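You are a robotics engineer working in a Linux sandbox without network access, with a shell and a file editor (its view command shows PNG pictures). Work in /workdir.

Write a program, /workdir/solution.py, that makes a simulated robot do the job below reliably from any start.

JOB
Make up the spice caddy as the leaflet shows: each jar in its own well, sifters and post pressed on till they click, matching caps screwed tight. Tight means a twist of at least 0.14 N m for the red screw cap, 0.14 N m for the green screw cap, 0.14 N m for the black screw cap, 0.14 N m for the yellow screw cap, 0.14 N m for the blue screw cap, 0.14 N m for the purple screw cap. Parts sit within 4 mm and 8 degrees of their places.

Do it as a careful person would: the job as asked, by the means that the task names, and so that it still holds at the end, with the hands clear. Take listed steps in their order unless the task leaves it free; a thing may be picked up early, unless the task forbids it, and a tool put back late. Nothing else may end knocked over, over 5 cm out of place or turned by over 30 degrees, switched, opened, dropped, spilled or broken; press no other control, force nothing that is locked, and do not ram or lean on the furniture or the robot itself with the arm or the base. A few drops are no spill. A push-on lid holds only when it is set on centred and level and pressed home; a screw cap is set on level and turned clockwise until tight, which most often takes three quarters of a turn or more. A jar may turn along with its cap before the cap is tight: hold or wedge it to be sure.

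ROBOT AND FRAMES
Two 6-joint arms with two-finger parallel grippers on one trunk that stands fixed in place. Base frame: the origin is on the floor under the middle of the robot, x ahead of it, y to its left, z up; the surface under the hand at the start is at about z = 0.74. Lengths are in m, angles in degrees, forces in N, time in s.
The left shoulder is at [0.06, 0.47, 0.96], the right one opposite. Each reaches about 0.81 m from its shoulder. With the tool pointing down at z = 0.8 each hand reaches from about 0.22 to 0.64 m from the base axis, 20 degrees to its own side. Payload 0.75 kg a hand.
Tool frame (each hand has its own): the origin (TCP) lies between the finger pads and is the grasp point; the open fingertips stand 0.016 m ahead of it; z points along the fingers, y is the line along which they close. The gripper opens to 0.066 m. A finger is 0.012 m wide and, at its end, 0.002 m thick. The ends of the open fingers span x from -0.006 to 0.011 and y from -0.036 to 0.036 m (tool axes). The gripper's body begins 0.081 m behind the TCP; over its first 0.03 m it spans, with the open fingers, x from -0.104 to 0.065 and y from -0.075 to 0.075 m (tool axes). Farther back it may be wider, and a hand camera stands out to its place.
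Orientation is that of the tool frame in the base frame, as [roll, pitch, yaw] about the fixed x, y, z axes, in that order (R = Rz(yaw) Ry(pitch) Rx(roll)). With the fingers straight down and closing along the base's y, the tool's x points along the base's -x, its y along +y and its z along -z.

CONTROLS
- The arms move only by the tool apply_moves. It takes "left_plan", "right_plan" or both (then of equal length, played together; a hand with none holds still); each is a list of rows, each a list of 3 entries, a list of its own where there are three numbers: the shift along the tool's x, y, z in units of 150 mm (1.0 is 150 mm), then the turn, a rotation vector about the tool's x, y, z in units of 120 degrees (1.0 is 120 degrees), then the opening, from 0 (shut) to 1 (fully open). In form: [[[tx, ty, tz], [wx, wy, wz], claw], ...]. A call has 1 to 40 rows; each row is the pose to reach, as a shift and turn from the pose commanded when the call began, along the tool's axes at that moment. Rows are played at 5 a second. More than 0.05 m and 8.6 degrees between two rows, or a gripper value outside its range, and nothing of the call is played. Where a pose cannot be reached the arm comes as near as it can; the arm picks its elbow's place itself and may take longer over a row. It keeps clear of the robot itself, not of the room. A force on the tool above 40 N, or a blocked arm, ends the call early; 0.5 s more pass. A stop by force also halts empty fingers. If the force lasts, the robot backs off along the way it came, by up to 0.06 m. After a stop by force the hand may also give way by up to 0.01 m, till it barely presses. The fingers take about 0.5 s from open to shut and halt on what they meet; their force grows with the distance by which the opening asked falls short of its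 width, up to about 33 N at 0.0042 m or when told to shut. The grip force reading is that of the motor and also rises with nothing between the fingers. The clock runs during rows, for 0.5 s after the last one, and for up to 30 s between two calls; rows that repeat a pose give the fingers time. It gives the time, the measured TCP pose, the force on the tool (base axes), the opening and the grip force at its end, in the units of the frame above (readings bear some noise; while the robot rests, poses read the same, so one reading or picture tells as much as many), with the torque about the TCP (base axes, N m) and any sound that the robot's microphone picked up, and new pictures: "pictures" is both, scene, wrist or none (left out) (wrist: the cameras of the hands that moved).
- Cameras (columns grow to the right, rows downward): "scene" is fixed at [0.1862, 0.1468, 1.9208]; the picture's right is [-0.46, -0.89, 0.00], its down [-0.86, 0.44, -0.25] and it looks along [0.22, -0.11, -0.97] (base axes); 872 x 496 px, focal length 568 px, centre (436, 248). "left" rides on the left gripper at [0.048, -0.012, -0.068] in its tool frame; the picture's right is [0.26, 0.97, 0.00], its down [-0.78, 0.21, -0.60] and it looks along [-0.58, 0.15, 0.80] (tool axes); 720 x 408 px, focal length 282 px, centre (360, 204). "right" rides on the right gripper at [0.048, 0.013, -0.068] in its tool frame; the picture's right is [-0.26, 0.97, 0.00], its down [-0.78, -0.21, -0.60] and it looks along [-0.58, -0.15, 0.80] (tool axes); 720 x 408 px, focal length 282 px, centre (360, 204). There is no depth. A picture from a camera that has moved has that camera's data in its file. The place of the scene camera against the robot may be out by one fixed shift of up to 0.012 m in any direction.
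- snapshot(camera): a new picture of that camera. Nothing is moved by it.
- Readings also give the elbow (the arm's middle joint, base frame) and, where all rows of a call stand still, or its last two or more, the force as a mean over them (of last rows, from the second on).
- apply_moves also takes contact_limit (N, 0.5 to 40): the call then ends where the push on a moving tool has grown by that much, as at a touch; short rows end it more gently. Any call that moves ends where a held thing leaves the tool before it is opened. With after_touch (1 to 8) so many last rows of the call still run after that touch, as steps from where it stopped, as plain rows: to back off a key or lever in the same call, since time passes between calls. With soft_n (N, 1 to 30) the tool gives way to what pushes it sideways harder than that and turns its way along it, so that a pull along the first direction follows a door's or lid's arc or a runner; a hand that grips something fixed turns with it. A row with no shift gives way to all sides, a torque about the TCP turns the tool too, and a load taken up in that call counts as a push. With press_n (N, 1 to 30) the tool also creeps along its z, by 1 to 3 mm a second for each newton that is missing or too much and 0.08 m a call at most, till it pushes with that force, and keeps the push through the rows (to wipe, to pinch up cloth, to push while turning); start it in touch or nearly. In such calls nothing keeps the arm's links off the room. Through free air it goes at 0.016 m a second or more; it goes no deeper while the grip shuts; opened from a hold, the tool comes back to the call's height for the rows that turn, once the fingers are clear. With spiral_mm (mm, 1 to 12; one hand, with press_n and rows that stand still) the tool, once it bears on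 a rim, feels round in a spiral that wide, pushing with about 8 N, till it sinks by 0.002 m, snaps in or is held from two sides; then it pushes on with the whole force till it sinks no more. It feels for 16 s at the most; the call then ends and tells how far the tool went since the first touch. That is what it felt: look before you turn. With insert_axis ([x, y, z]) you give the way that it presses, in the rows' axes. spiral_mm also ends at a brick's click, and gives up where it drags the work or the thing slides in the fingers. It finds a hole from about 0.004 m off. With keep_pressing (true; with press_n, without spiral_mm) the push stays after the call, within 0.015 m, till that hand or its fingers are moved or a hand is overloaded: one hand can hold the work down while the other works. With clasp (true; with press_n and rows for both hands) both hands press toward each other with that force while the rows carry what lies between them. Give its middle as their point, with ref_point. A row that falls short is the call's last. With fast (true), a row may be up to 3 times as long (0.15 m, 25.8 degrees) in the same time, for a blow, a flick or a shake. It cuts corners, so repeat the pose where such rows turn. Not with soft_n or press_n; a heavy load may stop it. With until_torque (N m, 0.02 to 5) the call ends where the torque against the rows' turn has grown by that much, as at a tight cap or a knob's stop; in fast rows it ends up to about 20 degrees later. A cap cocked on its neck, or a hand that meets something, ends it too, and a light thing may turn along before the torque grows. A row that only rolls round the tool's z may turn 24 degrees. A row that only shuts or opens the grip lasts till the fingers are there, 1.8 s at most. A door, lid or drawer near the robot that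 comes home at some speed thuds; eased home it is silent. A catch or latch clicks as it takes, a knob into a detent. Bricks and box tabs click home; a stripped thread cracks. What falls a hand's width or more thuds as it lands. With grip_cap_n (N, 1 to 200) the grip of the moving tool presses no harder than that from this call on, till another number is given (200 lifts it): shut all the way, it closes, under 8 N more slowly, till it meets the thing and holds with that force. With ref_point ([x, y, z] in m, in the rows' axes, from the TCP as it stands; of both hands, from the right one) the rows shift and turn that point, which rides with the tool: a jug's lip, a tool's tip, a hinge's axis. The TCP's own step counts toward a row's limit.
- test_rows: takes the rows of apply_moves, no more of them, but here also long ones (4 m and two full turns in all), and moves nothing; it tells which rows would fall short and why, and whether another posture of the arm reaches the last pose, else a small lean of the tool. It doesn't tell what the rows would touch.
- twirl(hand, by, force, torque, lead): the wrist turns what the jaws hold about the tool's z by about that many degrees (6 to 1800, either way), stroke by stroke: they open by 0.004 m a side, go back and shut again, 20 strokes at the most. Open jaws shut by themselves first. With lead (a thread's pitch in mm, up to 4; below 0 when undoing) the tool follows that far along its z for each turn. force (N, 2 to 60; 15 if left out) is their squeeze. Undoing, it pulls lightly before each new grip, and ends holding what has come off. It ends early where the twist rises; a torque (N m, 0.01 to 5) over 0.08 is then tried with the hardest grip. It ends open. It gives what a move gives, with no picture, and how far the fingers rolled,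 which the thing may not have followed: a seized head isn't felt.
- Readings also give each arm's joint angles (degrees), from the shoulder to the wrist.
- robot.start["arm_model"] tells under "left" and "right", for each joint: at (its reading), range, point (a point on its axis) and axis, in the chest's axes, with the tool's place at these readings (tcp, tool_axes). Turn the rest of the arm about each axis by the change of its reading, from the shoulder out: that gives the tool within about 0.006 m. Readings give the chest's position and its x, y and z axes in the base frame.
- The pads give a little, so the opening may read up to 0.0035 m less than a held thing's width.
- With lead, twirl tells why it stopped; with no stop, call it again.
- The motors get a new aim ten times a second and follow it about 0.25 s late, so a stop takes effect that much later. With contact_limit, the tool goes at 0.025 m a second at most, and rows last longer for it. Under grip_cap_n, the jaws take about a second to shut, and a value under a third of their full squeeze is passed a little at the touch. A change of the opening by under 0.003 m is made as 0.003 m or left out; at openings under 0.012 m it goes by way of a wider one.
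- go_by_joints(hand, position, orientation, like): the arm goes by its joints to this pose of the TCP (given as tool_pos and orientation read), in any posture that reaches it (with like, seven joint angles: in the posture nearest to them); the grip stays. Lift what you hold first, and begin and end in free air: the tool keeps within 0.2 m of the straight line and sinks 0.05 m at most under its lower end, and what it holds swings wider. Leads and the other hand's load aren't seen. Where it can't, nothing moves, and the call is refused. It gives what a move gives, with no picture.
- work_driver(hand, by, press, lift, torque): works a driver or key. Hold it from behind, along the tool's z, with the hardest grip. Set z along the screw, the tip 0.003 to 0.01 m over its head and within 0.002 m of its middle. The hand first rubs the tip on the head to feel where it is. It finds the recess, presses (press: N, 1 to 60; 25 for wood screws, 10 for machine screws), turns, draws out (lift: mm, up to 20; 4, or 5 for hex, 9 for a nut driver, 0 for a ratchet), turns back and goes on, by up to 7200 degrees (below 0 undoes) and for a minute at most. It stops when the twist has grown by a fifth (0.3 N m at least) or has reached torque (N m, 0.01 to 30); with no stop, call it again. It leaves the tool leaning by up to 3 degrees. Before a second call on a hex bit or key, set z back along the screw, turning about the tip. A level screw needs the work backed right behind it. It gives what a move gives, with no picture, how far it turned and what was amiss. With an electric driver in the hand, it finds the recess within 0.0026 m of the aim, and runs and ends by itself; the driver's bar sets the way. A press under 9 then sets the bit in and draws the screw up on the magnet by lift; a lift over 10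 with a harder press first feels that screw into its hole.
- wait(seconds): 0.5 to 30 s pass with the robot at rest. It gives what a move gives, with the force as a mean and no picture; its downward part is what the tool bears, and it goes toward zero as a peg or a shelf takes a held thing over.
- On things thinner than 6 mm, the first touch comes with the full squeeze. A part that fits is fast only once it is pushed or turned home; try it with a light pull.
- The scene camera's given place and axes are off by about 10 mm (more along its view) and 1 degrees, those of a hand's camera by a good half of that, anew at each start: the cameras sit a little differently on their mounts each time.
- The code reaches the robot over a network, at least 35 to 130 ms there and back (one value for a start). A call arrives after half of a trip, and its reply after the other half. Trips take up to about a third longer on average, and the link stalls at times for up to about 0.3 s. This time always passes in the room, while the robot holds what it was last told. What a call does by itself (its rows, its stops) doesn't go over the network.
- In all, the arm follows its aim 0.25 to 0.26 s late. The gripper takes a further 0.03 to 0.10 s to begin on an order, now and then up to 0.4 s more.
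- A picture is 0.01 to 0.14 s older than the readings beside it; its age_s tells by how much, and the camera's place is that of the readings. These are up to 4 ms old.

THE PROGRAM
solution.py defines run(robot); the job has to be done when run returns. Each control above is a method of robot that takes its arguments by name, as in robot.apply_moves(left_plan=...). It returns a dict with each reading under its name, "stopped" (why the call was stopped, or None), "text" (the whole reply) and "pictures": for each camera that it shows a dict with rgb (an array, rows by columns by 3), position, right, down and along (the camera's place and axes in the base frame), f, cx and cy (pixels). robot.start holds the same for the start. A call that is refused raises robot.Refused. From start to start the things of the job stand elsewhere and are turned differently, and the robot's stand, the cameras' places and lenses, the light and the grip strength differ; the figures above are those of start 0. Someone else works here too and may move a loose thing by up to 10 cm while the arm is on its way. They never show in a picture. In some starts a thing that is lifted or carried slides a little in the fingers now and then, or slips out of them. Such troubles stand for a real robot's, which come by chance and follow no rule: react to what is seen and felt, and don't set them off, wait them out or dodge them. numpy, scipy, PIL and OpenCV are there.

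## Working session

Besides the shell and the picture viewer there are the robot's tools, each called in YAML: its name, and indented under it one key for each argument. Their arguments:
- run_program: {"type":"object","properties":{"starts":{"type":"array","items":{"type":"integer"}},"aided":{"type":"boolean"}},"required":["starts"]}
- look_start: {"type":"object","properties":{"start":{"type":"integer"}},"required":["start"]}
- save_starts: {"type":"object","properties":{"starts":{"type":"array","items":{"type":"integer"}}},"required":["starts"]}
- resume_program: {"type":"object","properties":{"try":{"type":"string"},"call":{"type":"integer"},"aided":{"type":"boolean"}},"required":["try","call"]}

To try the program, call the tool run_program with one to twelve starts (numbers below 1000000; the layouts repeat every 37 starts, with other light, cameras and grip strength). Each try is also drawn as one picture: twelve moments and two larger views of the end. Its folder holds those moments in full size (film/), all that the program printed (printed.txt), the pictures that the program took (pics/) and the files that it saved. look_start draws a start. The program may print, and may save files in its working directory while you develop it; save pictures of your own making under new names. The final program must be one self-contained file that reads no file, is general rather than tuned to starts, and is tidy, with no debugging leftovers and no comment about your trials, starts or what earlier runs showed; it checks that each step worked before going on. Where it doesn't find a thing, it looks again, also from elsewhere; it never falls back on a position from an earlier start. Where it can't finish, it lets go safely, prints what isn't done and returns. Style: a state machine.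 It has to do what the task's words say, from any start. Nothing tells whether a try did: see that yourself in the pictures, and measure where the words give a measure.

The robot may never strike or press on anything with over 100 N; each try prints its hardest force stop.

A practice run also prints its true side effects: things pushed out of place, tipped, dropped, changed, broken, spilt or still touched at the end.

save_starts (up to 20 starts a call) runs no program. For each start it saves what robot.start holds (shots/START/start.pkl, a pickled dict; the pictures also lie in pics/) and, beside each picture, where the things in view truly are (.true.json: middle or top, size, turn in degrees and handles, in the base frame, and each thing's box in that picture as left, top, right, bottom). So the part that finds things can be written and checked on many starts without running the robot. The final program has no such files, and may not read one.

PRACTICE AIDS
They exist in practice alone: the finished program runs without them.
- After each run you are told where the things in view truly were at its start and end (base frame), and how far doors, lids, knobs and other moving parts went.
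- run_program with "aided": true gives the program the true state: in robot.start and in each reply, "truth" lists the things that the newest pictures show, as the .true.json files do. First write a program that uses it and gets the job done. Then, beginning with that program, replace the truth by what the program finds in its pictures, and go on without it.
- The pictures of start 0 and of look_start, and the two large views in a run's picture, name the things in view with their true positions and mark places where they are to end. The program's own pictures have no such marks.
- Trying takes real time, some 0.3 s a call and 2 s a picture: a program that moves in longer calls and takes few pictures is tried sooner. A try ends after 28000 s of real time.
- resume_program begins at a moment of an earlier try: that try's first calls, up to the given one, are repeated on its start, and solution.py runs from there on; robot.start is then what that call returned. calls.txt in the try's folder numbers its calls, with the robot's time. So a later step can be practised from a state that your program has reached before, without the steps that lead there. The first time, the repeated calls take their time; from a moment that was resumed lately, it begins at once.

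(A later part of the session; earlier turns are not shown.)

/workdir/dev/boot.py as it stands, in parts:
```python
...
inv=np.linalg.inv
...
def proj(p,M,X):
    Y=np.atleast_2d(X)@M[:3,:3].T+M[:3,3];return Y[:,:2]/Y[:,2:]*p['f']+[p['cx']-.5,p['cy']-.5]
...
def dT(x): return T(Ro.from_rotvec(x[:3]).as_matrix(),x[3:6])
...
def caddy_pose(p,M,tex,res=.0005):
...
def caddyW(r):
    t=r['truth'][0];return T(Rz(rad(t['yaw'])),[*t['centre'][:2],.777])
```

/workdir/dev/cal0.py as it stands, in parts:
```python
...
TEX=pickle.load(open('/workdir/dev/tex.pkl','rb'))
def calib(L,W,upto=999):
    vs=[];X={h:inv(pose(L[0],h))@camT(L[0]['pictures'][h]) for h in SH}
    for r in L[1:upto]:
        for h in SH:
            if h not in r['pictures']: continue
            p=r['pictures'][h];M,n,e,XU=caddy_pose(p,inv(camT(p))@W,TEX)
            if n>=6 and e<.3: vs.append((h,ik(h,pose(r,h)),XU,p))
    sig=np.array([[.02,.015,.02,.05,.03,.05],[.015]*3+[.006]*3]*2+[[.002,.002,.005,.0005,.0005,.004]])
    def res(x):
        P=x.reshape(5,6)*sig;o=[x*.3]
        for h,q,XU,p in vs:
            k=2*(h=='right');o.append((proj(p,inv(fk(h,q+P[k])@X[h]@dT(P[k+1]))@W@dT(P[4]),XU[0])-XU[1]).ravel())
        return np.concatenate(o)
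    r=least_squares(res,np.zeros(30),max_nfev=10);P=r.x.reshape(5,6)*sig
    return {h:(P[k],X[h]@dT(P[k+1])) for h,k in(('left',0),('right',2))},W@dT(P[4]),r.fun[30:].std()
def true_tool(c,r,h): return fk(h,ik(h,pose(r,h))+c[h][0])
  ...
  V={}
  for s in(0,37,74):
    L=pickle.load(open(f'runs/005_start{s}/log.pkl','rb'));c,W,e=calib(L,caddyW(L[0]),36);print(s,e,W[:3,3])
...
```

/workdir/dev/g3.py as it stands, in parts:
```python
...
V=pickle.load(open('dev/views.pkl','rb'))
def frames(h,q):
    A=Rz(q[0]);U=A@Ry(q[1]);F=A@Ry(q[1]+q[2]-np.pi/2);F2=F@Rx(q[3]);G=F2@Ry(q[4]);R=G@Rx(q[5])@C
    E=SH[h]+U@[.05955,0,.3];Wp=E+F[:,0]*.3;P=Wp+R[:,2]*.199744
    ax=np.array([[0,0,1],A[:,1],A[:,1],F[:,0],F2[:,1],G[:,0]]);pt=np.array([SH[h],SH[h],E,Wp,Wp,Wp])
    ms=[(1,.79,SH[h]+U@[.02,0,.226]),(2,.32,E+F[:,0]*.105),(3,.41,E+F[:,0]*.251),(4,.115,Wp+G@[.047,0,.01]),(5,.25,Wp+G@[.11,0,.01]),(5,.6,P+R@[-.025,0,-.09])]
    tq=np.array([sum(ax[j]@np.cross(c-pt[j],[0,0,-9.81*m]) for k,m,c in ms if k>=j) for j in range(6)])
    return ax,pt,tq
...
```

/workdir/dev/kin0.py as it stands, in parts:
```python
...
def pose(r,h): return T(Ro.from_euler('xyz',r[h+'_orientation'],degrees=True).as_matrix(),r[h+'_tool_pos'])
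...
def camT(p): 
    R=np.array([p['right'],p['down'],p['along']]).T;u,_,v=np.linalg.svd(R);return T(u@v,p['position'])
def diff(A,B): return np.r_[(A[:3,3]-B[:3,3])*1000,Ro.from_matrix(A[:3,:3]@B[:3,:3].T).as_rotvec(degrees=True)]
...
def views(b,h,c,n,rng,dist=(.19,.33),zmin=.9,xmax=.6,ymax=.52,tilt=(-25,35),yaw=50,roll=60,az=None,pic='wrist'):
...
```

View /workdir/v/a.png

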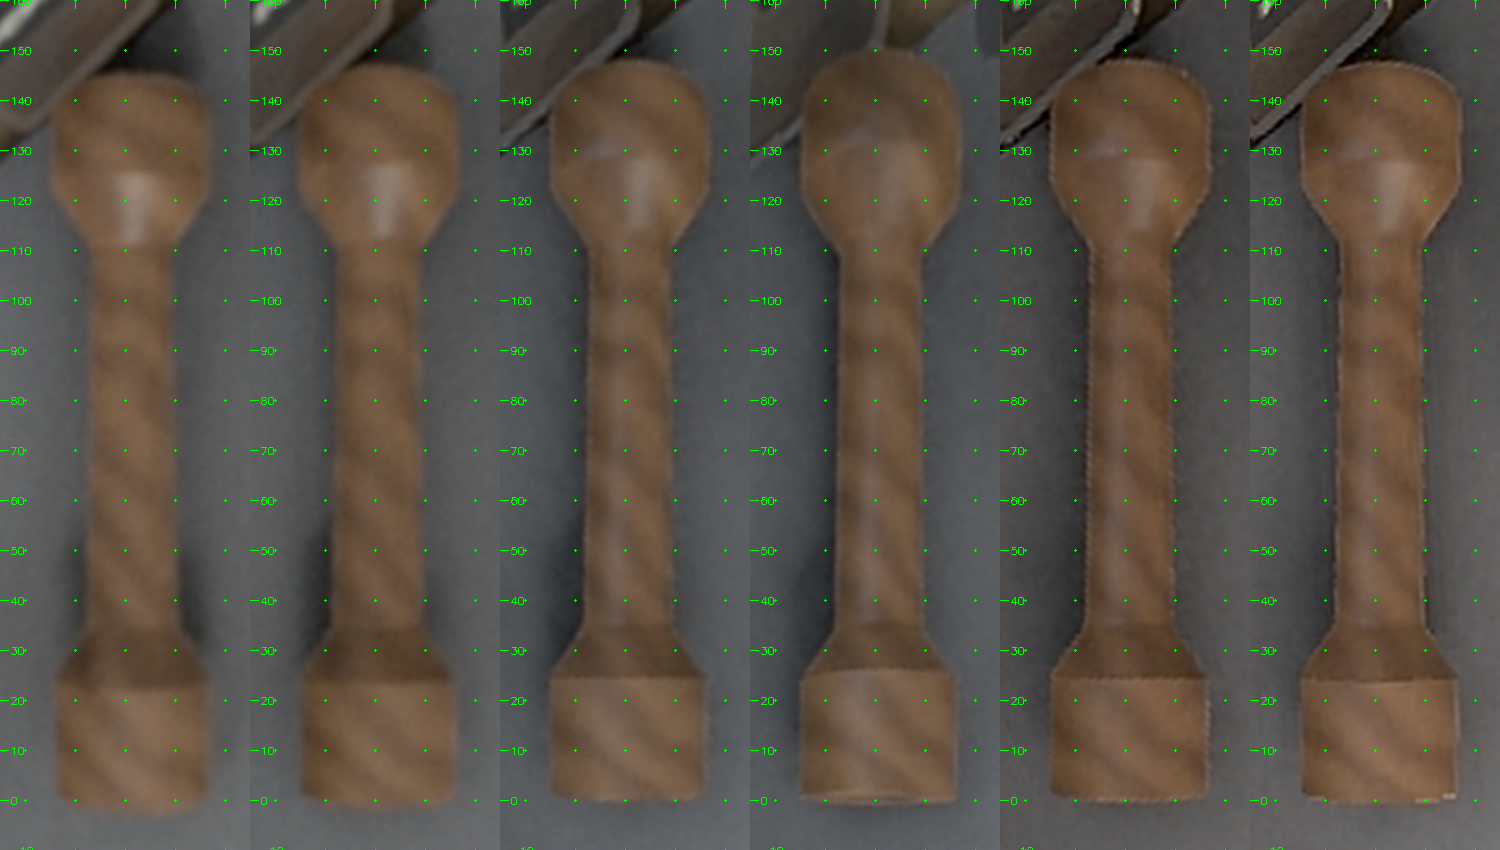

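View /workdir/v/b.png

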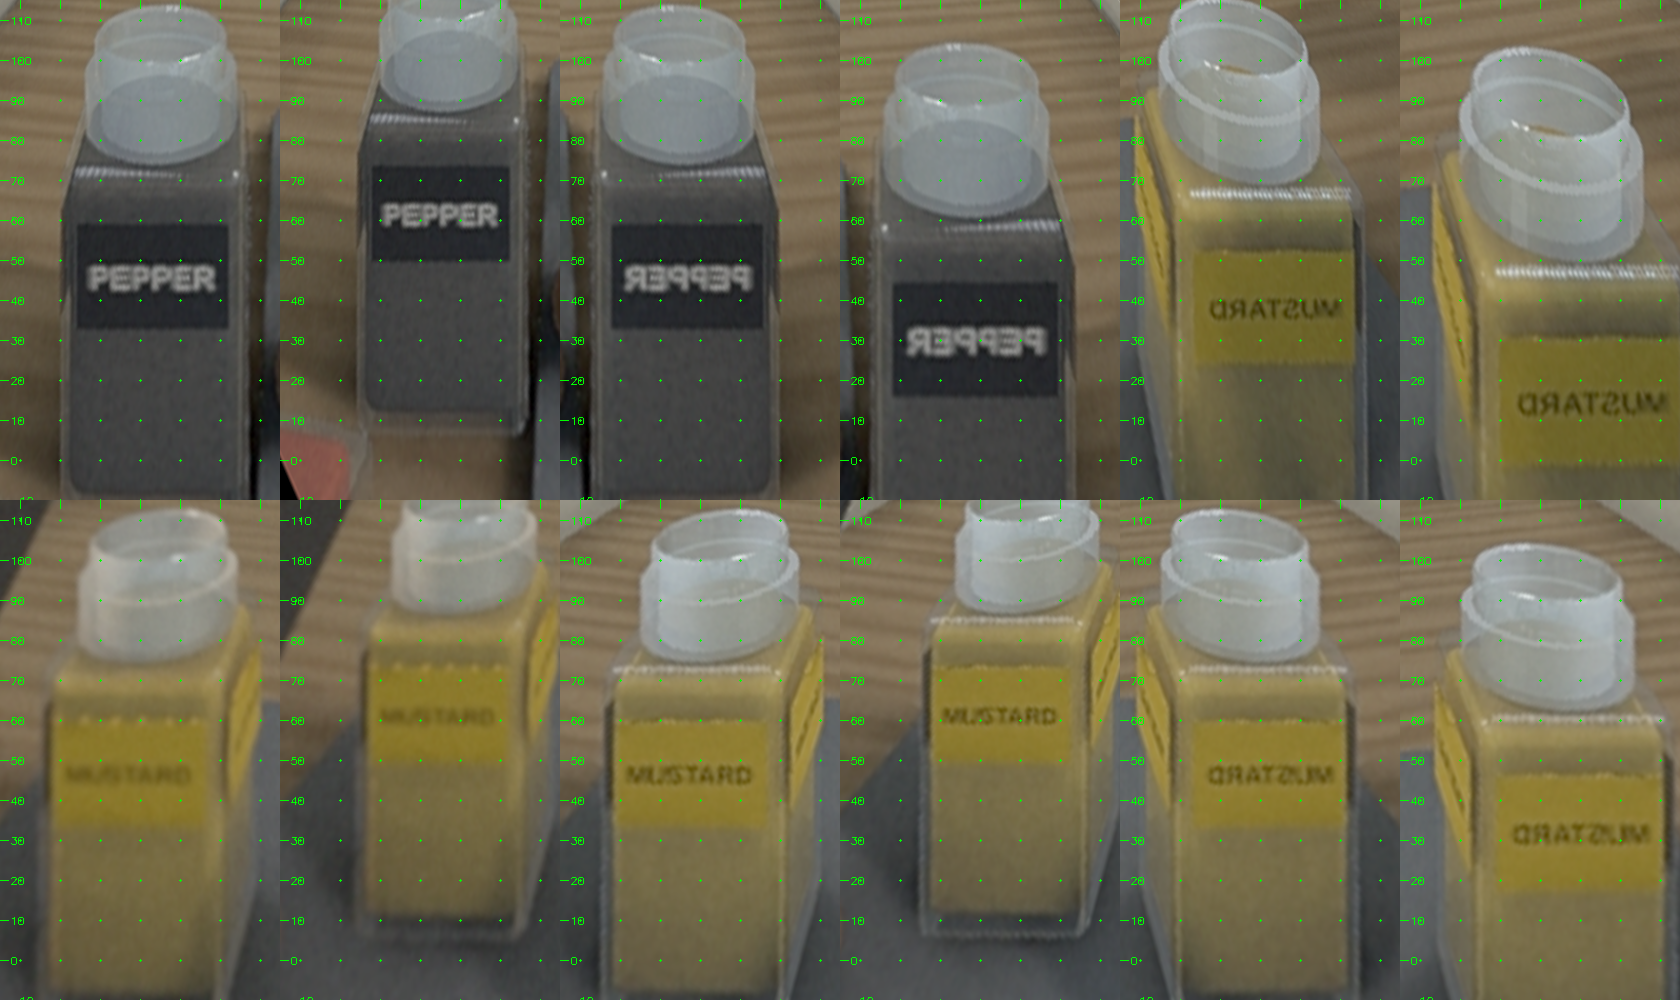

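```bash
cd /workdir/dev; cat > g5.py <<'E'
from cal0 import *
import os
src=open('g3.py').read();exec(src[src.index('def frames'):src.index('for s in')])
if not os.path.exists('vs.pkl'):
  D={}
  for d in '004_start17 004_start6 004_start19 005_start0 005_start37 005_start74'.split():
    L=pickle.load(open(f'../runs/{d}/log.pkl','rb'));W=caddyW(L[0]);vs=[];X={h:inv(pose(L[0],h))@camT(L[0]['pictures'][h]) for h in SH}
    for r in L[1:]:
        for h in SH:
            if h not in r['pictures']: continue
            p=r['pictures'][h];M,n,e,XU=caddy_pose(p,inv(camT(p))@W,TEX)
            if n>=6 and e<.15: q=ik(h,pose(r,h));vs.append((h,q,XU,{k:v for k,v in p.items() if k!='rgb'},frames(h,q)[2]))
    D[d]=(W,X,vs)
  pickle.dump(D,open('vs.pkl','wb'))
D=pickle.load(open('vs.pkl','rb'))
for d,(W,X,vs) in D.items():
  for mode in (0,1,2):
    sig=np.array([[.02,.015,.02,.05,.03,.05],[.015]*3+[.006]*3]*2+[[.0002,.0002,.005,.0003,.0003,.01],[.02,.02,1e-9,.005,1e-9,1e-9],[.005*(mode>0)+1e-9]*6,[.002*(mode>0)+1e-9]*6,[.005*(mode>1)+1e-9]*6])
    def res(x):
        P=x.reshape(-1,6)*sig;o=[x*.3]
        for h,q,XU,p,tq in vs:
            k=2*(h=='right');o.append((proj(dict(p,f=p['f']*(1+P[5,3])),inv(T(np.eye(3),P[8].reshape(2,3)[k//2])@fk(h,q+P[k]+P[6]*np.tanh(tq/.02)*[0,0,0,1,1,1]+P[7]*tq)@X[h]@dT(P[k+1]))@W@dT(P[4]),XU[0]*(1+P[5,:3]))-XU[1]).ravel())
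        return np.concatenate(o)
    r=least_squares(res,np.zeros(sig.size),max_nfev=10);P=r.x.reshape(-1,6)*sig
    print(d,len(vs),mode,r.fun[sig.size:].std().round(3),'W',(P[4,3:]*1000).round(1),'scale,f',(P[5,[0,1,3]]*100).round(2),'back',np.degrees(P[6,3:]).round(2),'sag',np.degrees(P[7,1:]).round(3),'base',(P[8]*1000).round(1))
  print('    ',np.degrees(P[[0,2]]).round(2).tolist())
E
python3 g5.py
```

```text
004_start17 43 0 0.258 W [-3.1  1.3  0.9] scale,f [-0.01  0.13  0.03] back [-0.  0.  0.] sag [ 0. -0. -0. -0.  0.] base [ 0.  0.  0.  0. -0.  0.]
004_start17 43 1 0.249 W [-3.1  1.5 -0. ] scale,f [0.07 0.21 0.01] back [-0.03 -0.05  0.01] sag [-0.001 -0.024  0.165  0.053 -0.002] base [ 0.  0.  0.  0. -0.  0.]
004_start17 43 2 0.206 W [-0.   0.   1.3] scale,f [-0.06  0.21 -0.02] back [-0.03 -0.05  0.  ] sag [ 0.012 -0.049  0.098  0.008  0.019] base [-0.3 -4.9  0.8 -5.7  1.9 -1.1]
     [[-0.44, -0.15, 0.3, 2.38, 0.28, -1.88], [1.51, -0.47, 0.4, -4.35, -1.95, 0.98]]
004_start6 42 0 0.22 W [-1.5  0.9  0.9] scale,f [-0.06  0.06 -0.03] back [0. 0. 0.] sag [-0.  0. -0.  0.  0.] base [-0. -0. -0.  0.  0.  0.]
004_start6 42 1 0.21 W [-1.5  0.7  0.7] scale,f [-0.03  0.1  -0.07] back [ 0.02 -0.03 -0.01] sag [-0.01   0.007 -0.058 -0.127  0.004] base [ 0. -0.  0.  0. -0.  0.]
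004_start6 42 2 0.193 W [0. 0. 1.] scale,f [-0.12  0.03 -0.02] back [ 0.01 -0.03 -0.  ] sag [-0.005  0.015 -0.046 -0.146  0.008] base [-0.4 -1.9  0.7 -4.   1.7 -0.9]
     [[-0.28, 0.14, -0.2, 1.23, 0.31, 1.67], [1.29, 0.03, -0.13, -3.83, -1.36, -2.71]]
004_start19 44 0 0.22 W [1.8 0.6 0.3] scale,f [-0.2  -0.09  0.02] back [ 0.  0. -0.] sag [ 0.  0. -0. -0.  0.] base [ 0.  0.  0.  0. -0.  0.]
004_start19 44 1 0.219 W [1.8 0.4 0.4] scale,f [-0.22 -0.12  0.04] back [-0.01  0.    0.02] sag [-0.001  0.032  0.021 -0.051 -0.029] base [-0.  0.  0.  0.  0.  0.]
004_start19 44 2 0.215 W [0.  0.  0.9] scale,f [-0.25 -0.15  0.04] back [-0.01  0.01  0.02] sag [-0.     0.023 -0.011 -0.073 -0.018] base [-1.4  0.8  0.3  0.2  2.  -0.5]
     [[-1.12, -0.02, 0.01, 2.54, -1.3, -2.14], [-0.44, 0.11, -0.53, 0.41, 1.57, -4.07]]
005_start0 44 0 0.273 W [ 4.3  1.1 -0.6] scale,f [ 0.02 -0.16 -0.03] back [-0. -0. -0.] sag [-0. -0. -0.  0. -0.] base [ 0.  0. -0.  0.  0.  0.]
005_start0 44 1 0.259 W [ 4.3  1.3 -0.8] scale,f [-0.07 -0.22 -0.07] back [ 0.03 -0.01  0.04] sag [-0.009  0.009 -0.147  0.02   0.02 ] base [-0.  0. -0.  0. -0.  0.]
005_start0 44 2 0.245 W [0. 0. 0.] scale,f [-0.09 -0.22 -0.  ] back [ 0.02 -0.    0.03] sag [-0.005  0.002 -0.179 -0.041  0.043] base [-3.6  1.7  0.5  2.6  3.2 -0.5]
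     [[-0.03, 0.46, -0.5, -0.38, -0.85, 0.75], [1.27, 0.76, -0.55, -4.54, 0.78, 3.04]]
005_start37 50 0 0.267 W [ 3.9  1.  -0.7] scale,f [-0.04 -0.22  0.05] back [ 0.  0. -0.] sag [ 0. -0.  0. -0.  0.] base [0. 0. 0. 0. 0. 0.]
005_start37 50 1 0.263 W [ 3.9  1.2 -0.5] scale,f [ 0.01 -0.17 -0.01] back [ 0.01 -0.01  0.01] sag [-0.006 -0.029 -0.09  -0.039  0.068] base [ 0.  0.  0.  0. -0.  0.]
005_start37 50 2 0.258 W [ 0.   0.  -0.4] scale,f [-0.02 -0.18 -0.01] back [ 0.01 -0.01  0.01] sag [-0.006 -0.039 -0.11  -0.05   0.077] base [-3.4  1.6  0.2  2.3  1.9 -0.1]
     [[-0.05, 0.52, -0.39, -0.39, -0.8, 0.47], [1.33, 0.74, -0.36, -4.56, 0.72, 2.92]]
005_start74 42 0 0.275 W [ 3.7  1.1 -1.4] scale,f [ 0.12 -0.1   0.06] back [-0.  0.  0.] sag [-0.  0.  0.  0. -0.] base [ 0. -0. -0.  0. -0.  0.]
005_start74 42 1 0.261 W [ 3.7  1.2 -0.1] scale,f [ 0.04 -0.17  0.08] back [ 0.   -0.02  0.02] sag [-0.012  0.014 -0.285 -0.169  0.019] base [ 0. -0. -0.  0. -0.  0.]
005_start74 42 2 0.249 W [0.  0.  0.7] scale,f [ 0.03 -0.15  0.08] back [-0.   -0.01  0.01] sag [-0.005 -0.007 -0.285 -0.176  0.037] base [-3.4  1.4  0.7  2.6  2.4 -0.9]
     [[-0.03, 0.53, -0.52, -0.4, -0.8, 1.1], [1.31, 0.73, -0.53, -4.55, 0.78, 3.15]]
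```

```bash
cd /workdir
cat > dev/exp.py <<'E'
from cal0 import *
import os
class X(B):
    def __init__(s,robot,tag):
        B.__init__(s,robot);s.rng=np.random.default_rng(1);s.so=sys.stdout;sys.stdout=open('out.txt','w',buffering=1)
        s.park={'left':T(ori(0),[.36,.35,1.02]),'right':T(ori(0),[.36,-.35,1.02])}
        s.g={h:1 if robot.start[h+'_width']>.06 else 0 for h in SH}
        f=f'/workdir/dev/cal_{tag}.pkl'
        if not os.path.exists(f):
            s.go(s.park,pic='both',say=False);s.log=[s.last];s.r.start=s.last;cad=np.array(s.last['truth'][0]['centre'])
            for h in SH: views(s,h,cad,9,s.rng,xmax=cad[0]+.03,roll=90);s.go({h:s.park[h]},pic='none',say=False)
            pickle.dump(calib(s.log,caddyW(s.log[0]))[0],open(f,'wb'))
        s.c=pickle.load(open(f,'rb'))
    def tool(s,h): return true_tool(s.c,s.last,h)
    def mv(s,h,G,n=0,tol=.0012,pic='none',**k):
        R=fk(h,ik(h,G)-s.c[h][0]);r=s.go({h:R},pic='none' if n else pic,say=False,**k)
        for i in range(n):
            if np.linalg.norm(diff(pose(r,h),R)[:3])<tol*1000: break
            r=s.go({h:R@inv(pose(r,h))@s.cmd[h]},pic='none',say=False,hold=0)
        if n and pic!='none': r=s.go({h:s.cmd[h]},pic=pic,say=False,hold=0)
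        if r['stopped']: print('STOP',r['stopped'])
        return r
    def rel(s,h,d,pic='wrist',**k): return s.go({h:T(np.eye(3),d)@s.cmd[h]},pic=pic,say=False,**k)
    def th(s,name,near=None):
        c=[t for t in s.last['truth'] if name in t['name']]
        if not c: return None
        return c[0] if near is None else min(c,key=lambda t:np.linalg.norm(np.array(t['centre'])-near))
    def tell(s,tag,h,name):
        r=s.last;P=s.tool(h)[:3,3];t=s.th(name,P)
        print(tag,r['time'],'tcp',P.round(4),'lag',diff(pose(r,h),s.cmd[h])[:3].round(1),'F',r[h+'_contact_force'],'Mz',r[h+'_ft_torque'][2],'w',r[h+'_width'],r[h+'_gripper_force'],t and (t['centre'],t['yaw'],t['tilt']),r['stopped'] or '',
          {a:b for a,b in r.items() if not a.startswith(('left_','right_','chest')) and a not in('text','time','pictures','truth','stopped') and 'allow' not in a} or '')
    def call(s,fn,h,**k):
        s.last=getattr(s.r,fn)(**k);s.log.append(s.last);s.cmd[h]=pose(s.last,h)
    def end(s): sys.stdout=s.so;pickle.dump(s.log,open('log.pkl','wb'))
    def pick(s,h,name,p,R,g=1):
        s.mv(h,T(R,[p[0],p[1],.93]),g=g);s.mv(h,T(R,p+[0,0,.05]),pic='wrist');s.mv(h,T(R,p+[0,0,.012]),v=.015,n=2);s.mv(h,T(R,p),n=3,v=.01,pic='wrist');s.tell('at',h,name)
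        s.rel(h,[0,0,0],g=0,hold=3);s.tell('shut',h,name);s.mv(h,T(R,[p[0],p[1],.96]),pic='wrist');s.tell('up',h,name)
E
cat > solution.py <<'E'
import sys; sys.path.insert(0,'/workdir/dev')
from exp import *
def run(robot):
    b=X(robot,'6');h='left'
    try:
        b.go(b.park,pic='both',say=False)
        for name,wx,off in(('thyme',0,0),('paprika',-.08,.003)):
            t=b.th(name);yaw=(t['yaw']+75)%90-75
            b.pick(h,name,np.array(t['centre'])+[0,0,.02],ori(yaw))
            W=caddyW(b.last);c=(W@[wx,-.046,0,1])[:3];cy=b.th('caddy')['yaw']+90
            b.mv(h,T(ori(cy),[*c[:2],.96]),pic='wrist');G=T(ori(cy),[*c[:2],.778+.072+.008]);b.mv(h,G,n=3,pic='wrist');b.tell('over',h,name)
            t=b.th(name);G[:2,3]=b.tool(h)[:2,3]+c[:2]-t['centre'][:2]+[off,0];G[:3,:3]=ori(cy+((cy-t['yaw']+45)%90-45));b.mv(h,G,n=3,pic='wrist');print(c);b.tell('over',h,name)
            for i in range(7): b.rel(h,[0,0,-.008],v=.004,hold=0);b.tell('down',h,name)
            if b.th(name)['centre'][2]>.81:
                b.rel(h,[0,0,0],press_n=8,spiral_mm=5);b.cmd[h]=pose(b.last,h);b.tell('spiral',h,name)
            b.rel(h,[0,0,0],g=.9);b.tell('open',h,name);b.rel(h,[0,0,.12]);print(b.th('caddy'))
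        t=b.th('sifter',[.315,0,.74]);name='sifter'
        b.pick(h,name,np.array([*t['centre'][:2],.758]),ori(-40))
        j=b.th('thyme');c=np.array(j['centre']);top=j['foot_top_z'][1]
        G=T(ori(-40),[*c[:2],top+.018+.006]);b.mv(h,T(ori(-40),[*c[:2],.92]),pic='wrist');b.mv(h,G,n=3,pic='wrist');b.tell('over',h,name)
        G[:2,3]=b.tool(h)[:2,3]+c[:2]-b.th(name,G[:3,3])['centre'][:2];b.mv(h,G,n=3,pic='wrist');print(j);b.tell('over',h,name)
        for i in range(9): b.rel(h,[0,0,-.006],v=.004,hold=0);b.tell('down',h,name)
        b.rel(h,[0,0,.025]);b.tell('ease',h,name)
        b.rel(h,[0,0,0],g=.9);b.tell('open',h,name);b.rel(h,[0,0,.12]);b.tell('away',h,name)
        b.go(b.park,pic='both',say=False)
        name='green';t=b.th(name)
        b.pick('right',name,np.array(t['centre'])+[0,0,.008],ori(40))
        b.mv('right',T(ori(50),[.3,-.02,.9]));b.mv('right',T(ori(50),[.3,-.02,.762]),n=2);b.rel('right',[0,0,0],g=1);b.rel('right',[0,0,.15]);b.go(b.park,pic='both',say=False)
        t=b.th(name);b.pick(h,name,np.array(t['centre'])+[0,0,.010],ori(-40))
        j=b.th('thyme');c=np.array(j['centre'])
        G=T(ori(-40),[*c[:2],top+.023+.01]);b.mv(h,T(ori(-40),[*c[:2],.93]),pic='wrist');b.mv(h,G,n=3,pic='wrist');b.tell('over',h,name)
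        G[:2,3]=b.tool(h)[:2,3]+c[:2]-b.th(name,G[:3,3])['centre'][:2];b.mv(h,G,n=3,pic='wrist');print(j);b.tell('over',h,name)
        for i in range(6): b.rel(h,[0,0,-.006],v=.004,hold=0);b.tell('down',h,name)
        b.call('twirl',h,hand=h,by=720,force=20,torque=.2,lead=3);b.tell('twirl',h,name)
        b.rel(h,[0,0,0]);b.tell('after',h,name);print(b.th('thyme'),b.th('caddy'))
        b.rel(h,[0,0,.1],pic='both');b.tell('after',h,name)
    finally: b.end()
E
```

```text
(no output)
```

resume_program:
  try: "006_start6"
  call: 89
  aided: true

```text
start 6: the program ran to its end; ended at 386 s after 166 calls; force stops 1, the hardest at 41 N; side effects: none; picture: runs/007_start6/film.png
truly, at the start (base frame, m): spice caddy middle [0.519, 0.075, 0.769], turned -85.0 degrees; square paprika jar middle [0.489, 0.395, 0.802], turned -40.0 degrees; square thyme jar middle [0.351, 0.225, 0.792], turned -147.0 degrees; square pepper jar middle [0.483, 0.27, 0.792], turned -156.0 degrees; square mustard jar middle [0.519, 0.5, 0.802], turned -95.0 degrees; square salt jar middle [0.433, 0.618, 0.792], turned -156.0 degrees; square onion jar middle [0.611, 0.508, 0.802], turned 107.0 degrees; sifter middle [0.542, -0.1, 0.746], turned -47.0 degrees; red screw cap middle [0.663, -0.268, 0.753], turned 31.0 degrees; sifter middle [0.369, -0.085, 0.746], turned 116.0 degrees; green screw cap middle [0.416, -0.213, 0.763], turned -26.0 degrees; sifter middle [0.316, -0.245, 0.756], turned -122.0 degrees; black screw cap middle [0.551, -0.401, 0.753], turned -17.0 degrees; sifter middle [0.559, -0.187, 0.756], turned -179.0 degrees; yellow screw cap middle [0.496, -0.319, 0.763], turned -90.0 degrees; sifter middle [0.315, -0.003, 0.746], turned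 -1.0 degrees
truly, at the end (base frame, m): spice caddy middle [0.456, 0.068, 0.769], turned -85.0 degrees; square paprika jar middle [0.418, 0.133, 0.828], turned 12.0 degrees; square thyme jar middle [0.41, 0.064, 0.802], turned -85.0 degrees; square pepper jar middle [0.483, 0.27, 0.792], turned -156.0 degrees; square mustard jar middle [0.519, 0.5, 0.802], turned -95.0 degrees; square salt jar middle [0.433, 0.618, 0.792], turned -156.0 degrees; square onion jar middle [0.611, 0.508, 0.802], turned 107.0 degrees; sifter middle [0.542, -0.1, 0.746], turned -47.0 degrees; red screw cap middle [0.663, -0.268, 0.753], turned 31.0 degrees; sifter middle [0.37, -0.085, 0.746], turned 116.0 degrees; green screw cap middle [0.34, -0.057, 0.753], turned -77.0 degrees; sifter middle [0.316, -0.245, 0.756], turned -122.0 degrees; black screw cap middle [0.551, -0.401, 0.753], turned -17.0 degrees; sifter middle [0.559, -0.187, 0.756], turned -179.0 degrees; yellow screw cap middle [0.496, -0.319, 0.763], turned -90.0 degrees; sifter middle [0.457, 0.024, 0.782], turned 113.0 degrees
```

```bash
cd /workdir; cat runs/007*/out.txt | sed 's/  */ /g; s/.size.: \[[^]]*\], //g'
```

```text
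at 180.8 tcp [0.3463 0.2306 0.8105] lag [ 8.8 -5.9 14.8] F [-0.3, 0.8, 1.0] Mz -0.01 w 0.0659 0.1 ([0.347, 0.229, 0.792], -160.0, 0) 
shut 182.5 tcp [0.3462 0.2307 0.8103] lag [ 8.7 -5.8 14.6] F [-1.5, 1.6, 2.7] Mz -0.02 w 0.0429 33.1 ([0.347, 0.229, 0.792], -160.0, 0) 
up 184.5 tcp [0.3462 0.2301 0.9625] lag [-0.8 1.1 2.5] F [0.5, 0.3, -5.5] Mz -0.01 w 0.0429 33.2 ([0.347, 0.228, 0.944], -160.0, 1) 
over 192.5 tcp [0.4052 0.071 0.8558] lag [ 6. -2.6 14. ] F [-1.2, 2.5, -0.6] Mz -0.06 w 0.0429 33.0 ([0.407, 0.071, 0.838], -86.0, 1) 
[0.40611205 0.0707912 0.777 ]
over 197.1 tcp [0.4046 0.071 0.8572] lag [ 5.7 -0.5 1.1] F [6.5, -8.7, -2.5] Mz -0.07 w 0.0429 32.8 ([0.406, 0.071, 0.839], -86.0, 1) 
down 198.3 tcp [0.405 0.0703 0.8569] lag [ 6.1 -1.2 8.8] F [0.7, -1.1, -2.4] Mz -0.07 w 0.0429 33.2 ([0.407, 0.07, 0.839], -86.0, 1) 
down 199.6 tcp [0.4068 0.0683 0.8564] lag [ 7.9 -3.2 16.4] F [2.5, -2.7, 0.7] Mz -0.06 w 0.0429 32.8 ([0.408, 0.067, 0.838], -86.0, 2) 
down 200.8 tcp [0.4071 0.0676 0.85 ] lag [ 8.3 -3.8 18. ] F [1.3, -1.0, 0.4] Mz -0.02 w 0.0429 32.8 ([0.409, 0.067, 0.832], -86.0, 2) 
down 202.1 tcp [0.407 0.0679 0.8452] lag [ 8.2 -3.5 21.2] F [0.9, 0.3, 8.2] Mz -0.03 w 0.0429 33.1 ([0.409, 0.067, 0.827], -86.0, 2) 
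down 203.3 tcp [0.4079 0.0682 0.8448] lag [ 9.1 -3.2 28.8] F [0.3, 1.3, 16.9] Mz 0.02 w 0.0429 32.7 ([0.409, 0.068, 0.827], -86.0, 1) 
down 204.6 tcp [0.4083 0.0679 0.8447] lag [ 9.5 -3.5 36.7] F [-4.8, 6.0, 24.4] Mz 0.11 w 0.0429 33.0 ([0.41, 0.067, 0.827], -86.0, 1) 
down 205.8 tcp [0.4085 0.0679 0.8446] lag [ 9.7 -3.5 44.6] F [-7.8, 11.9, 31.9] Mz 0.16 w 0.043 32.8 ([0.41, 0.067, 0.827], -86.0, 1) 
spiral 222.5 tcp [0.4064 0.0697 0.8219] lag [0. 0. 0.] F [-1.2, 0.9, 1.9] Mz 0.04 w 0.043 33.2 ([0.409, 0.068, 0.804], -86.0, 5) stopped in row 3 (left hand): it sank and bears again, or is held from two sides; the commanded pose is now the measured one {'the left tool went since the first touch': [-0.0017, 0.0017, -0.0231], 'stopped in row 3 (left hand)': 'it sank and bears again, or is held from two sides; the commanded pose is now the measured one'}
open 223.9 tcp [0.4062 0.0695 0.822 ] lag [-0.2 -0.2 0.1] F [-1.0, 0.7, 0.9] Mz 0.02 w 0.059 0.0 ([0.411, 0.064, 0.802], -85.0, 0) 
{'name': 'spice caddy', 'centre': [0.456, 0.068, 0.769], 'yaw': -85.0, 'tilt': 0, 'foot_top_z': [0.74, 0.798]}
at 235.4 tcp [0.4891 0.3946 0.8219] lag [ 3.1 -3.1 3.9] F [1.4, -1.2, 1.9] Mz 0.01 w 0.0659 0.0 ([0.489, 0.395, 0.802], -40.0, 0) 
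shut 237.1 tcp [0.4891 0.3946 0.8218] lag [ 3.1 -3.1 3.8] F [4.0, -0.1, 7.5] Mz -0.04 w 0.0429 33.2 ([0.489, 0.394, 0.802], -40.0, 0) 
up 238.9 tcp [0.4851 0.3955 0.9463] lag [ -3.8 0.4 -13.6] F [0.5, -1.0, -4.4] Mz 0.02 w 0.0429 32.7 ([0.484, 0.395, 0.926], -40.0, 2) 
over 244.6 tcp [0.4035 0.1433 0.8575] lag [ 2.7 -2.2 4.9] F [1.5, -1.6, 0.5] Mz -0.05 w 0.0429 32.8 ([0.403, 0.143, 0.837], 5.0, 0) 
[0.40320258 0.14368641 0.777 ]
over 247.5 tcp [0.4062 0.1445 0.8577] lag [-4.8 0.4 -0.1] F [-5.2, 5.0, -1.5] Mz 0.1 w 0.0429 32.4 ([0.406, 0.144, 0.838], 5.0, 0) 
down 248.6 tcp [0.408 0.1431 0.8528] lag [-3. -1. 3.] F [-3.3, 1.8, 0.2] Mz 0.09 w 0.0429 33.2 ([0.408, 0.142, 0.833], 5.0, 0) 
down 249.6 tcp [0.4098 0.1416 0.848 ] lag [-1.2 -2.5 6.2] F [-3.0, 1.5, 5.7] Mz 0.11 w 0.0429 33.3 ([0.409, 0.141, 0.828], 5.0, 0) 
down 250.7 tcp [0.4101 0.1415 0.8479] lag [-0.9 -2.6 14.1] F [-3.8, 1.6, 15.8] Mz 0.23 w 0.0429 33.1 ([0.409, 0.141, 0.828], 5.0, 0) 
down 251.7 tcp [0.4104 0.1408 0.8474] lag [-0.6 -3.3 21.6] F [-8.0, 4.8, 27.4] Mz 0.18 w 0.043 33.7 ([0.409, 0.14, 0.828], 5.0, 0) 
down 252.7 tcp [0.4108 0.1405 0.8473] lag [-0.1 -3.5 29.5] F [-11.2, 9.9, 35.5] Mz 0.16 w 0.043 32.7 ([0.41, 0.14, 0.828], 5.0, 0) 
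down 254.0 tcp [0.4142 0.1381 0.8472] lag [0. 0. 0.] F [-0.4, 1.3, 0.7] Mz -0.01 w 0.043 33.2 ([0.414, 0.137, 0.828], 5.0, 0) stopped in row 2 (left hand): the force on the tool passed its limit at 41 N (the readings are from after the stop); the commanded pose is now the measured one {'stops so far': '1, the hardest at 41 N', 'stopped in row 2 (left hand)': 'the force on the tool passed its limit at 41 N (the readings are from after the stop); the commanded pose is now the measured one'}
down 255.1 tcp [0.4157 0.1368 0.847 ] lag [ 1.5 -1.3 7.8] F [0.3, 0.8, 7.8] Mz -0.04 w 0.043 32.8 ([0.415, 0.136, 0.828], 5.0, 1) {'stops so far': '1, the hardest at 41 N'}
spiral 271.9 tcp [0.415 0.1358 0.8474] lag [0. 0. 0.] F [9.0, -2.1, 6.8] Mz -0.03 w 0.043 33.2 ([0.415, 0.135, 0.828], 6.0, 2) {'the left tool went since the first touch': [-0.0008, -0.0009, 0.0001], 'stops so far': '1, the hardest at 41 N'}
open 273.3 tcp [0.4017 0.1294 0.844 ] lag [-13.3 -6.4 -3.4] F [0.7, -0.8, 0.6] Mz -0.06 w 0.059 0.0 ([0.416, 0.134, 0.828], 6.0, 0) {'stops so far': '1, the hardest at 41 N'}
{'name': 'spice caddy', 'centre': [0.456, 0.068, 0.769], 'yaw': -85.0, 'tilt': 0, 'foot_top_z': [0.74, 0.798]}
at 287.6 tcp [ 0.3195 -0.0024 0.7562] lag [-28.7 -8.3 -7.7] F [0.3, -5.8, 5.6] Mz 0.03 w 0.0658 0.0 ([0.315, -0.003, 0.746], -1.0, 0) {'stops so far': '1, the hardest at 41 N'}
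shut 289.2 tcp [0.3245 0.0007 0.7562] lag [-23.7 -5.2 -7.7] F [-2.7, 3.3, 2.2] Mz -0.05 w 0.0368 32.8 ([0.322, 0.003, 0.746], 0.0, 0) {'stops so far': '1, the hardest at 41 N'}
up 291.3 tcp [ 0.3008 -0.0045 0.9366] lag [-14.2 -1.5 -23.4] F [-0.5, 1.3, -4.1] Mz -0.09 w 0.0368 32.6 ([0.298, -0.002, 0.926], -2.0, 4) {'stops so far': '1, the hardest at 41 N'}
over 297.9 tcp [0.4112 0.064 0.8768] lag [-19.9 -5.9 -12.9] F [-5.5, 5.5, -1.3] Mz 0.07 w 0.0368 33.4 ([0.408, 0.066, 0.867], -1.0, 1) {'stops so far': '1, the hardest at 41 N'}
{'name': 'square thyme jar', 'centre': [0.411, 0.064, 0.802], 'yaw': -87.0, 'tilt': 0, 'foot_top_z': [0.75, 0.854]}
over 302.4 tcp [0.4146 0.0604 0.8776] lag [-19.6 -7.1 -11.6] F [-3.7, 3.1, 0.2] Mz 0.07 w 0.0368 32.4 ([0.412, 0.062, 0.867], -1.0, 0) {'stops so far': '1, the hardest at 41 N'}
down 303.5 tcp [0.4163 0.0591 0.8761] lag [-17.8 -8.4 -7. ] F [0.8, -2.6, 2.1] Mz 0.1 w 0.0368 32.7 ([0.414, 0.061, 0.866], -2.0, 0) {'stops so far': '1, the hardest at 41 N'}
down 304.5 tcp [0.4172 0.0585 0.8722] lag [-16.9 -9. -4.9] F [1.0, -1.7, 2.2] Mz 0.07 w 0.0368 33.2 ([0.414, 0.06, 0.862], -1.0, 1) {'stops so far': '1, the hardest at 41 N'}
down 305.6 tcp [0.4174 0.0584 0.8696] lag [-16.7 -9.1 -1.5] F [3.0, -2.7, 8.5] Mz 0.03 w 0.0368 33.2 ([0.415, 0.06, 0.86], -2.0, 2) {'stops so far': '1, the hardest at 41 N'}
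down 306.6 tcp [0.418 0.0575 0.868 ] lag [-16.1 -10. 2.9] F [0.4, -0.7, 9.8] Mz 0.08 w 0.0368 32.7 ([0.415, 0.059, 0.858], -2.0, 9) {'stops so far': '1, the hardest at 41 N'}
down 307.6 tcp [0.4185 0.0571 0.8666] lag [-15.6 -10.4 7.5] F [0.1, -2.4, 14.8] Mz 0.11 w 0.0368 33.2 ([0.416, 0.059, 0.857], -3.0, 16) {'stops so far': '1, the hardest at 41 N'}
down 308.7 tcp [0.4192 0.0566 0.8648] lag [-14.9 -10.8 11.7] F [0.6, -0.8, 17.8] Mz 0.1 w 0.0368 32.8 ([0.416, 0.059, 0.856], -2.0, 24) {'stops so far': '1, the hardest at 41 N'}
down 309.7 tcp [0.4199 0.056 0.8634] lag [-14.2 -11.4 16.3] F [-1.6, 1.1, 20.5] Mz 0.08 w 0.0366 32.8 ([0.417, 0.058, 0.855], -1.0, 30) {'stops so far': '1, the hardest at 41 N'}
down 310.8 tcp [0.4221 0.0552 0.8632] lag [-11.9 -12.2 22.1] F [-0.9, 1.0, 23.6] Mz 0.11 w 0.0366 32.6 ([0.419, 0.057, 0.855], -1.0, 32) {'stops so far': '1, the hardest at 41 N'}
down 311.8 tcp [0.4247 0.0541 0.862 ] lag [ -9.3 -13.3 26.9] F [-1.1, 1.8, 24.8] Mz 0.1 w 0.0366 32.5 ([0.421, 0.056, 0.855], 0.0, 36) {'stops so far': '1, the hardest at 41 N'}
ease 313.1 tcp [0.4207 0.0583 0.8614] lag [-13.4 -9.1 1.3] F [-0.3, 1.8, 7.5] Mz 0.08 w 0.0365 31.2 ([0.417, 0.061, 0.855], 1.0, 39) {'stops so far': '1, the hardest at 41 N'}
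open 314.5 tcp [0.4183 0.0611 0.8541] lag [-15.8 -6.4 -6. ] F [-1.3, 0.8, 1.3] Mz 0.04 w 0.0595 0.3 ([0.457, 0.024, 0.782], 113.0, 180) {'stops so far': '1, the hardest at 41 N'}
away 316.1 tcp [0.4178 0.0617 0.9552] lag [-16.4 -6. -25. ] F [-0.9, 1.4, -4.3] Mz -0.12 w 0.0595 0.1 ([0.457, 0.024, 0.782], 113.0, 180) {'stops so far': '1, the hardest at 41 N'}
at 330.5 tcp [ 0.4156 -0.2127 0.7698] lag [ 0.5 0.1 -5.5] F [1.4, 1.3, -1.3] Mz 0.0 w 0.0659 0.0 ([0.416, -0.213, 0.763], -26.0, 0) {'stops so far': '1, the hardest at 41 N'}
shut 332.2 tcp [ 0.4157 -0.2127 0.7698] lag [ 0.6 0.1 -5.5] F [2.7, 1.2, 0.6] Mz 0.01 w 0.0446 33.5 ([0.415, -0.212, 0.763], -26.0, 0) {'stops so far': '1, the hardest at 41 N'}
up 334.2 tcp [ 0.4151 -0.2147 0.947 ] lag [ -1. -1.7 -12.9] F [-0.1, -0.1, -3.5] Mz 0.1 w 0.0446 32.8 ([0.415, -0.213, 0.941], -26.0, 1) {'stops so far': '1, the hardest at 41 N'}
at 359.6 tcp [ 0.2973 -0.0157 0.7582] lag [-22.6 3.1 -24.9] F [0.4, -1.3, -3.2] Mz -0.01 w 0.0659 0.1 ([0.302, -0.032, 0.753], 1.0, 0) {'stops so far': '1, the hardest at 41 N'}
shut 361.4 tcp [ 0.2983 -0.018 0.7606] lag [-21.5 0.8 -22.5] F [2.6, -5.4, -4.3] Mz 0.0 w 0.0 25.4 ([0.34, -0.057, 0.753], -77.0, 0) {'stops so far': '1, the hardest at 41 N'}
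up 363.5 tcp [ 0.2849 -0.0195 0.9375] lag [-16.2 -0.5 -22.5] F [-1.1, 2.4, -2.7] Mz -0.01 w 0.0 25.8 ([0.34, -0.057, 0.753], -77.0, 0) {'stops so far': '1, the hardest at 41 N'}
over 370.3 tcp [0.4101 0.0639 0.8852] lag [-19.6 -5.5 -15.1] F [-5.3, 5.1, -0.8] Mz 0.09 w 0.0 26.1 ([0.34, -0.057, 0.753], -77.0, 0) {'stops so far': '1, the hardest at 41 N'}
{'name': 'square thyme jar', 'centre': [0.41, 0.064, 0.802], 'yaw': -85.0, 'tilt': 0, 'foot_top_z': [0.75, 0.854]}
over 374.6 tcp [0.4796 0.1848 0.8879] lag [-18.6 -6.9 -22.9] F [-1.9, -0.6, -2.8] Mz 0.06 w 0.0 25.4 ([0.34, -0.057, 0.753], -77.0, 0) {'stops so far': '1, the hardest at 41 N'}
down 375.7 tcp [0.4824 0.1824 0.8883] lag [-15.8 -9.2 -16.5] F [6.8, -5.1, -0.3] Mz 0.04 w 0.0 25.8 ([0.34, -0.057, 0.753], -77.0, 0) {'stops so far': '1, the hardest at 41 N'}
down 376.7 tcp [0.4832 0.1819 0.8856] lag [-15. -9.7 -13.2] F [5.3, -4.4, 0.0] Mz 0.06 w 0.0 25.3 ([0.34, -0.057, 0.753], -77.0, 0) {'stops so far': '1, the hardest at 41 N'}
down 377.7 tcp [0.4835 0.182 0.883 ] lag [-14.7 -9.6 -9.8] F [3.1, -2.9, 1.3] Mz 0.07 w 0.0 26.5 ([0.34, -0.057, 0.753], -77.0, 0) {'stops so far': '1, the hardest at 41 N'}
down 378.8 tcp [0.4838 0.1817 0.8798] lag [-14.4 -9.8 -7. ] F [1.7, -2.2, 1.9] Mz 0.01 w 0.0 25.8 ([0.34, -0.057, 0.753], -77.0, 0) {'stops so far': '1, the hardest at 41 N'}
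down 379.8 tcp [0.4832 0.1821 0.8761] lag [-14.9 -9.4 -4.7] F [0.5, -1.5, 1.6] Mz 0.04 w 0.0 25.7 ([0.34, -0.057, 0.753], -77.0, 0) {'stops so far': '1, the hardest at 41 N'}
down 380.9 tcp [0.484 0.1816 0.8705] lag [-14.1 -9.9 -4.3] F [2.1, -1.1, 2.7] Mz 0.07 w 0.0 25.0 ([0.34, -0.057, 0.753], -77.0, 0) {'stops so far': '1, the hardest at 41 N'}
twirl 383.0 tcp [0.4837 0.1817 0.8696] lag [0. 0. 0.] F [1.6, -1.3, 2.7] Mz 0.05 w 0.0 25.7 ([0.34, -0.057, 0.753], -77.0, 0) the jaws are shut, and hold nothing {'stops so far': '1, the hardest at 41 N', 'fingers rolled': 0.0, 'strokes': 0}
after 384.2 tcp [0.4836 0.1819 0.8693] lag [-0.1 0.2 -0.3] F [1.3, -0.6, 2.1] Mz 0.04 w 0.0 25.3 ([0.34, -0.057, 0.753], -77.0, 0) {'stops so far': '1, the hardest at 41 N'}
{'name': 'square thyme jar', 'centre': [0.41, 0.064, 0.802], 'yaw': -85.0, 'tilt': 0, 'foot_top_z': [0.75, 0.854]} {'name': 'spice caddy', 'centre': [0.456, 0.068, 0.769], 'yaw': -85.0, 'tilt': 0, 'foot_top_z': [0.74, 0.798]}
after 385.9 tcp [0.4801 0.1844 0.9516] lag [ -3.8 2.4 -18. ] F [-0.6, 0.3, -3.7] Mz -0.05 w 0.0 25.8 ([0.34, -0.057, 0.753], -77.0, 0) {'stops so far': '1, the hardest at 41 N'}
```

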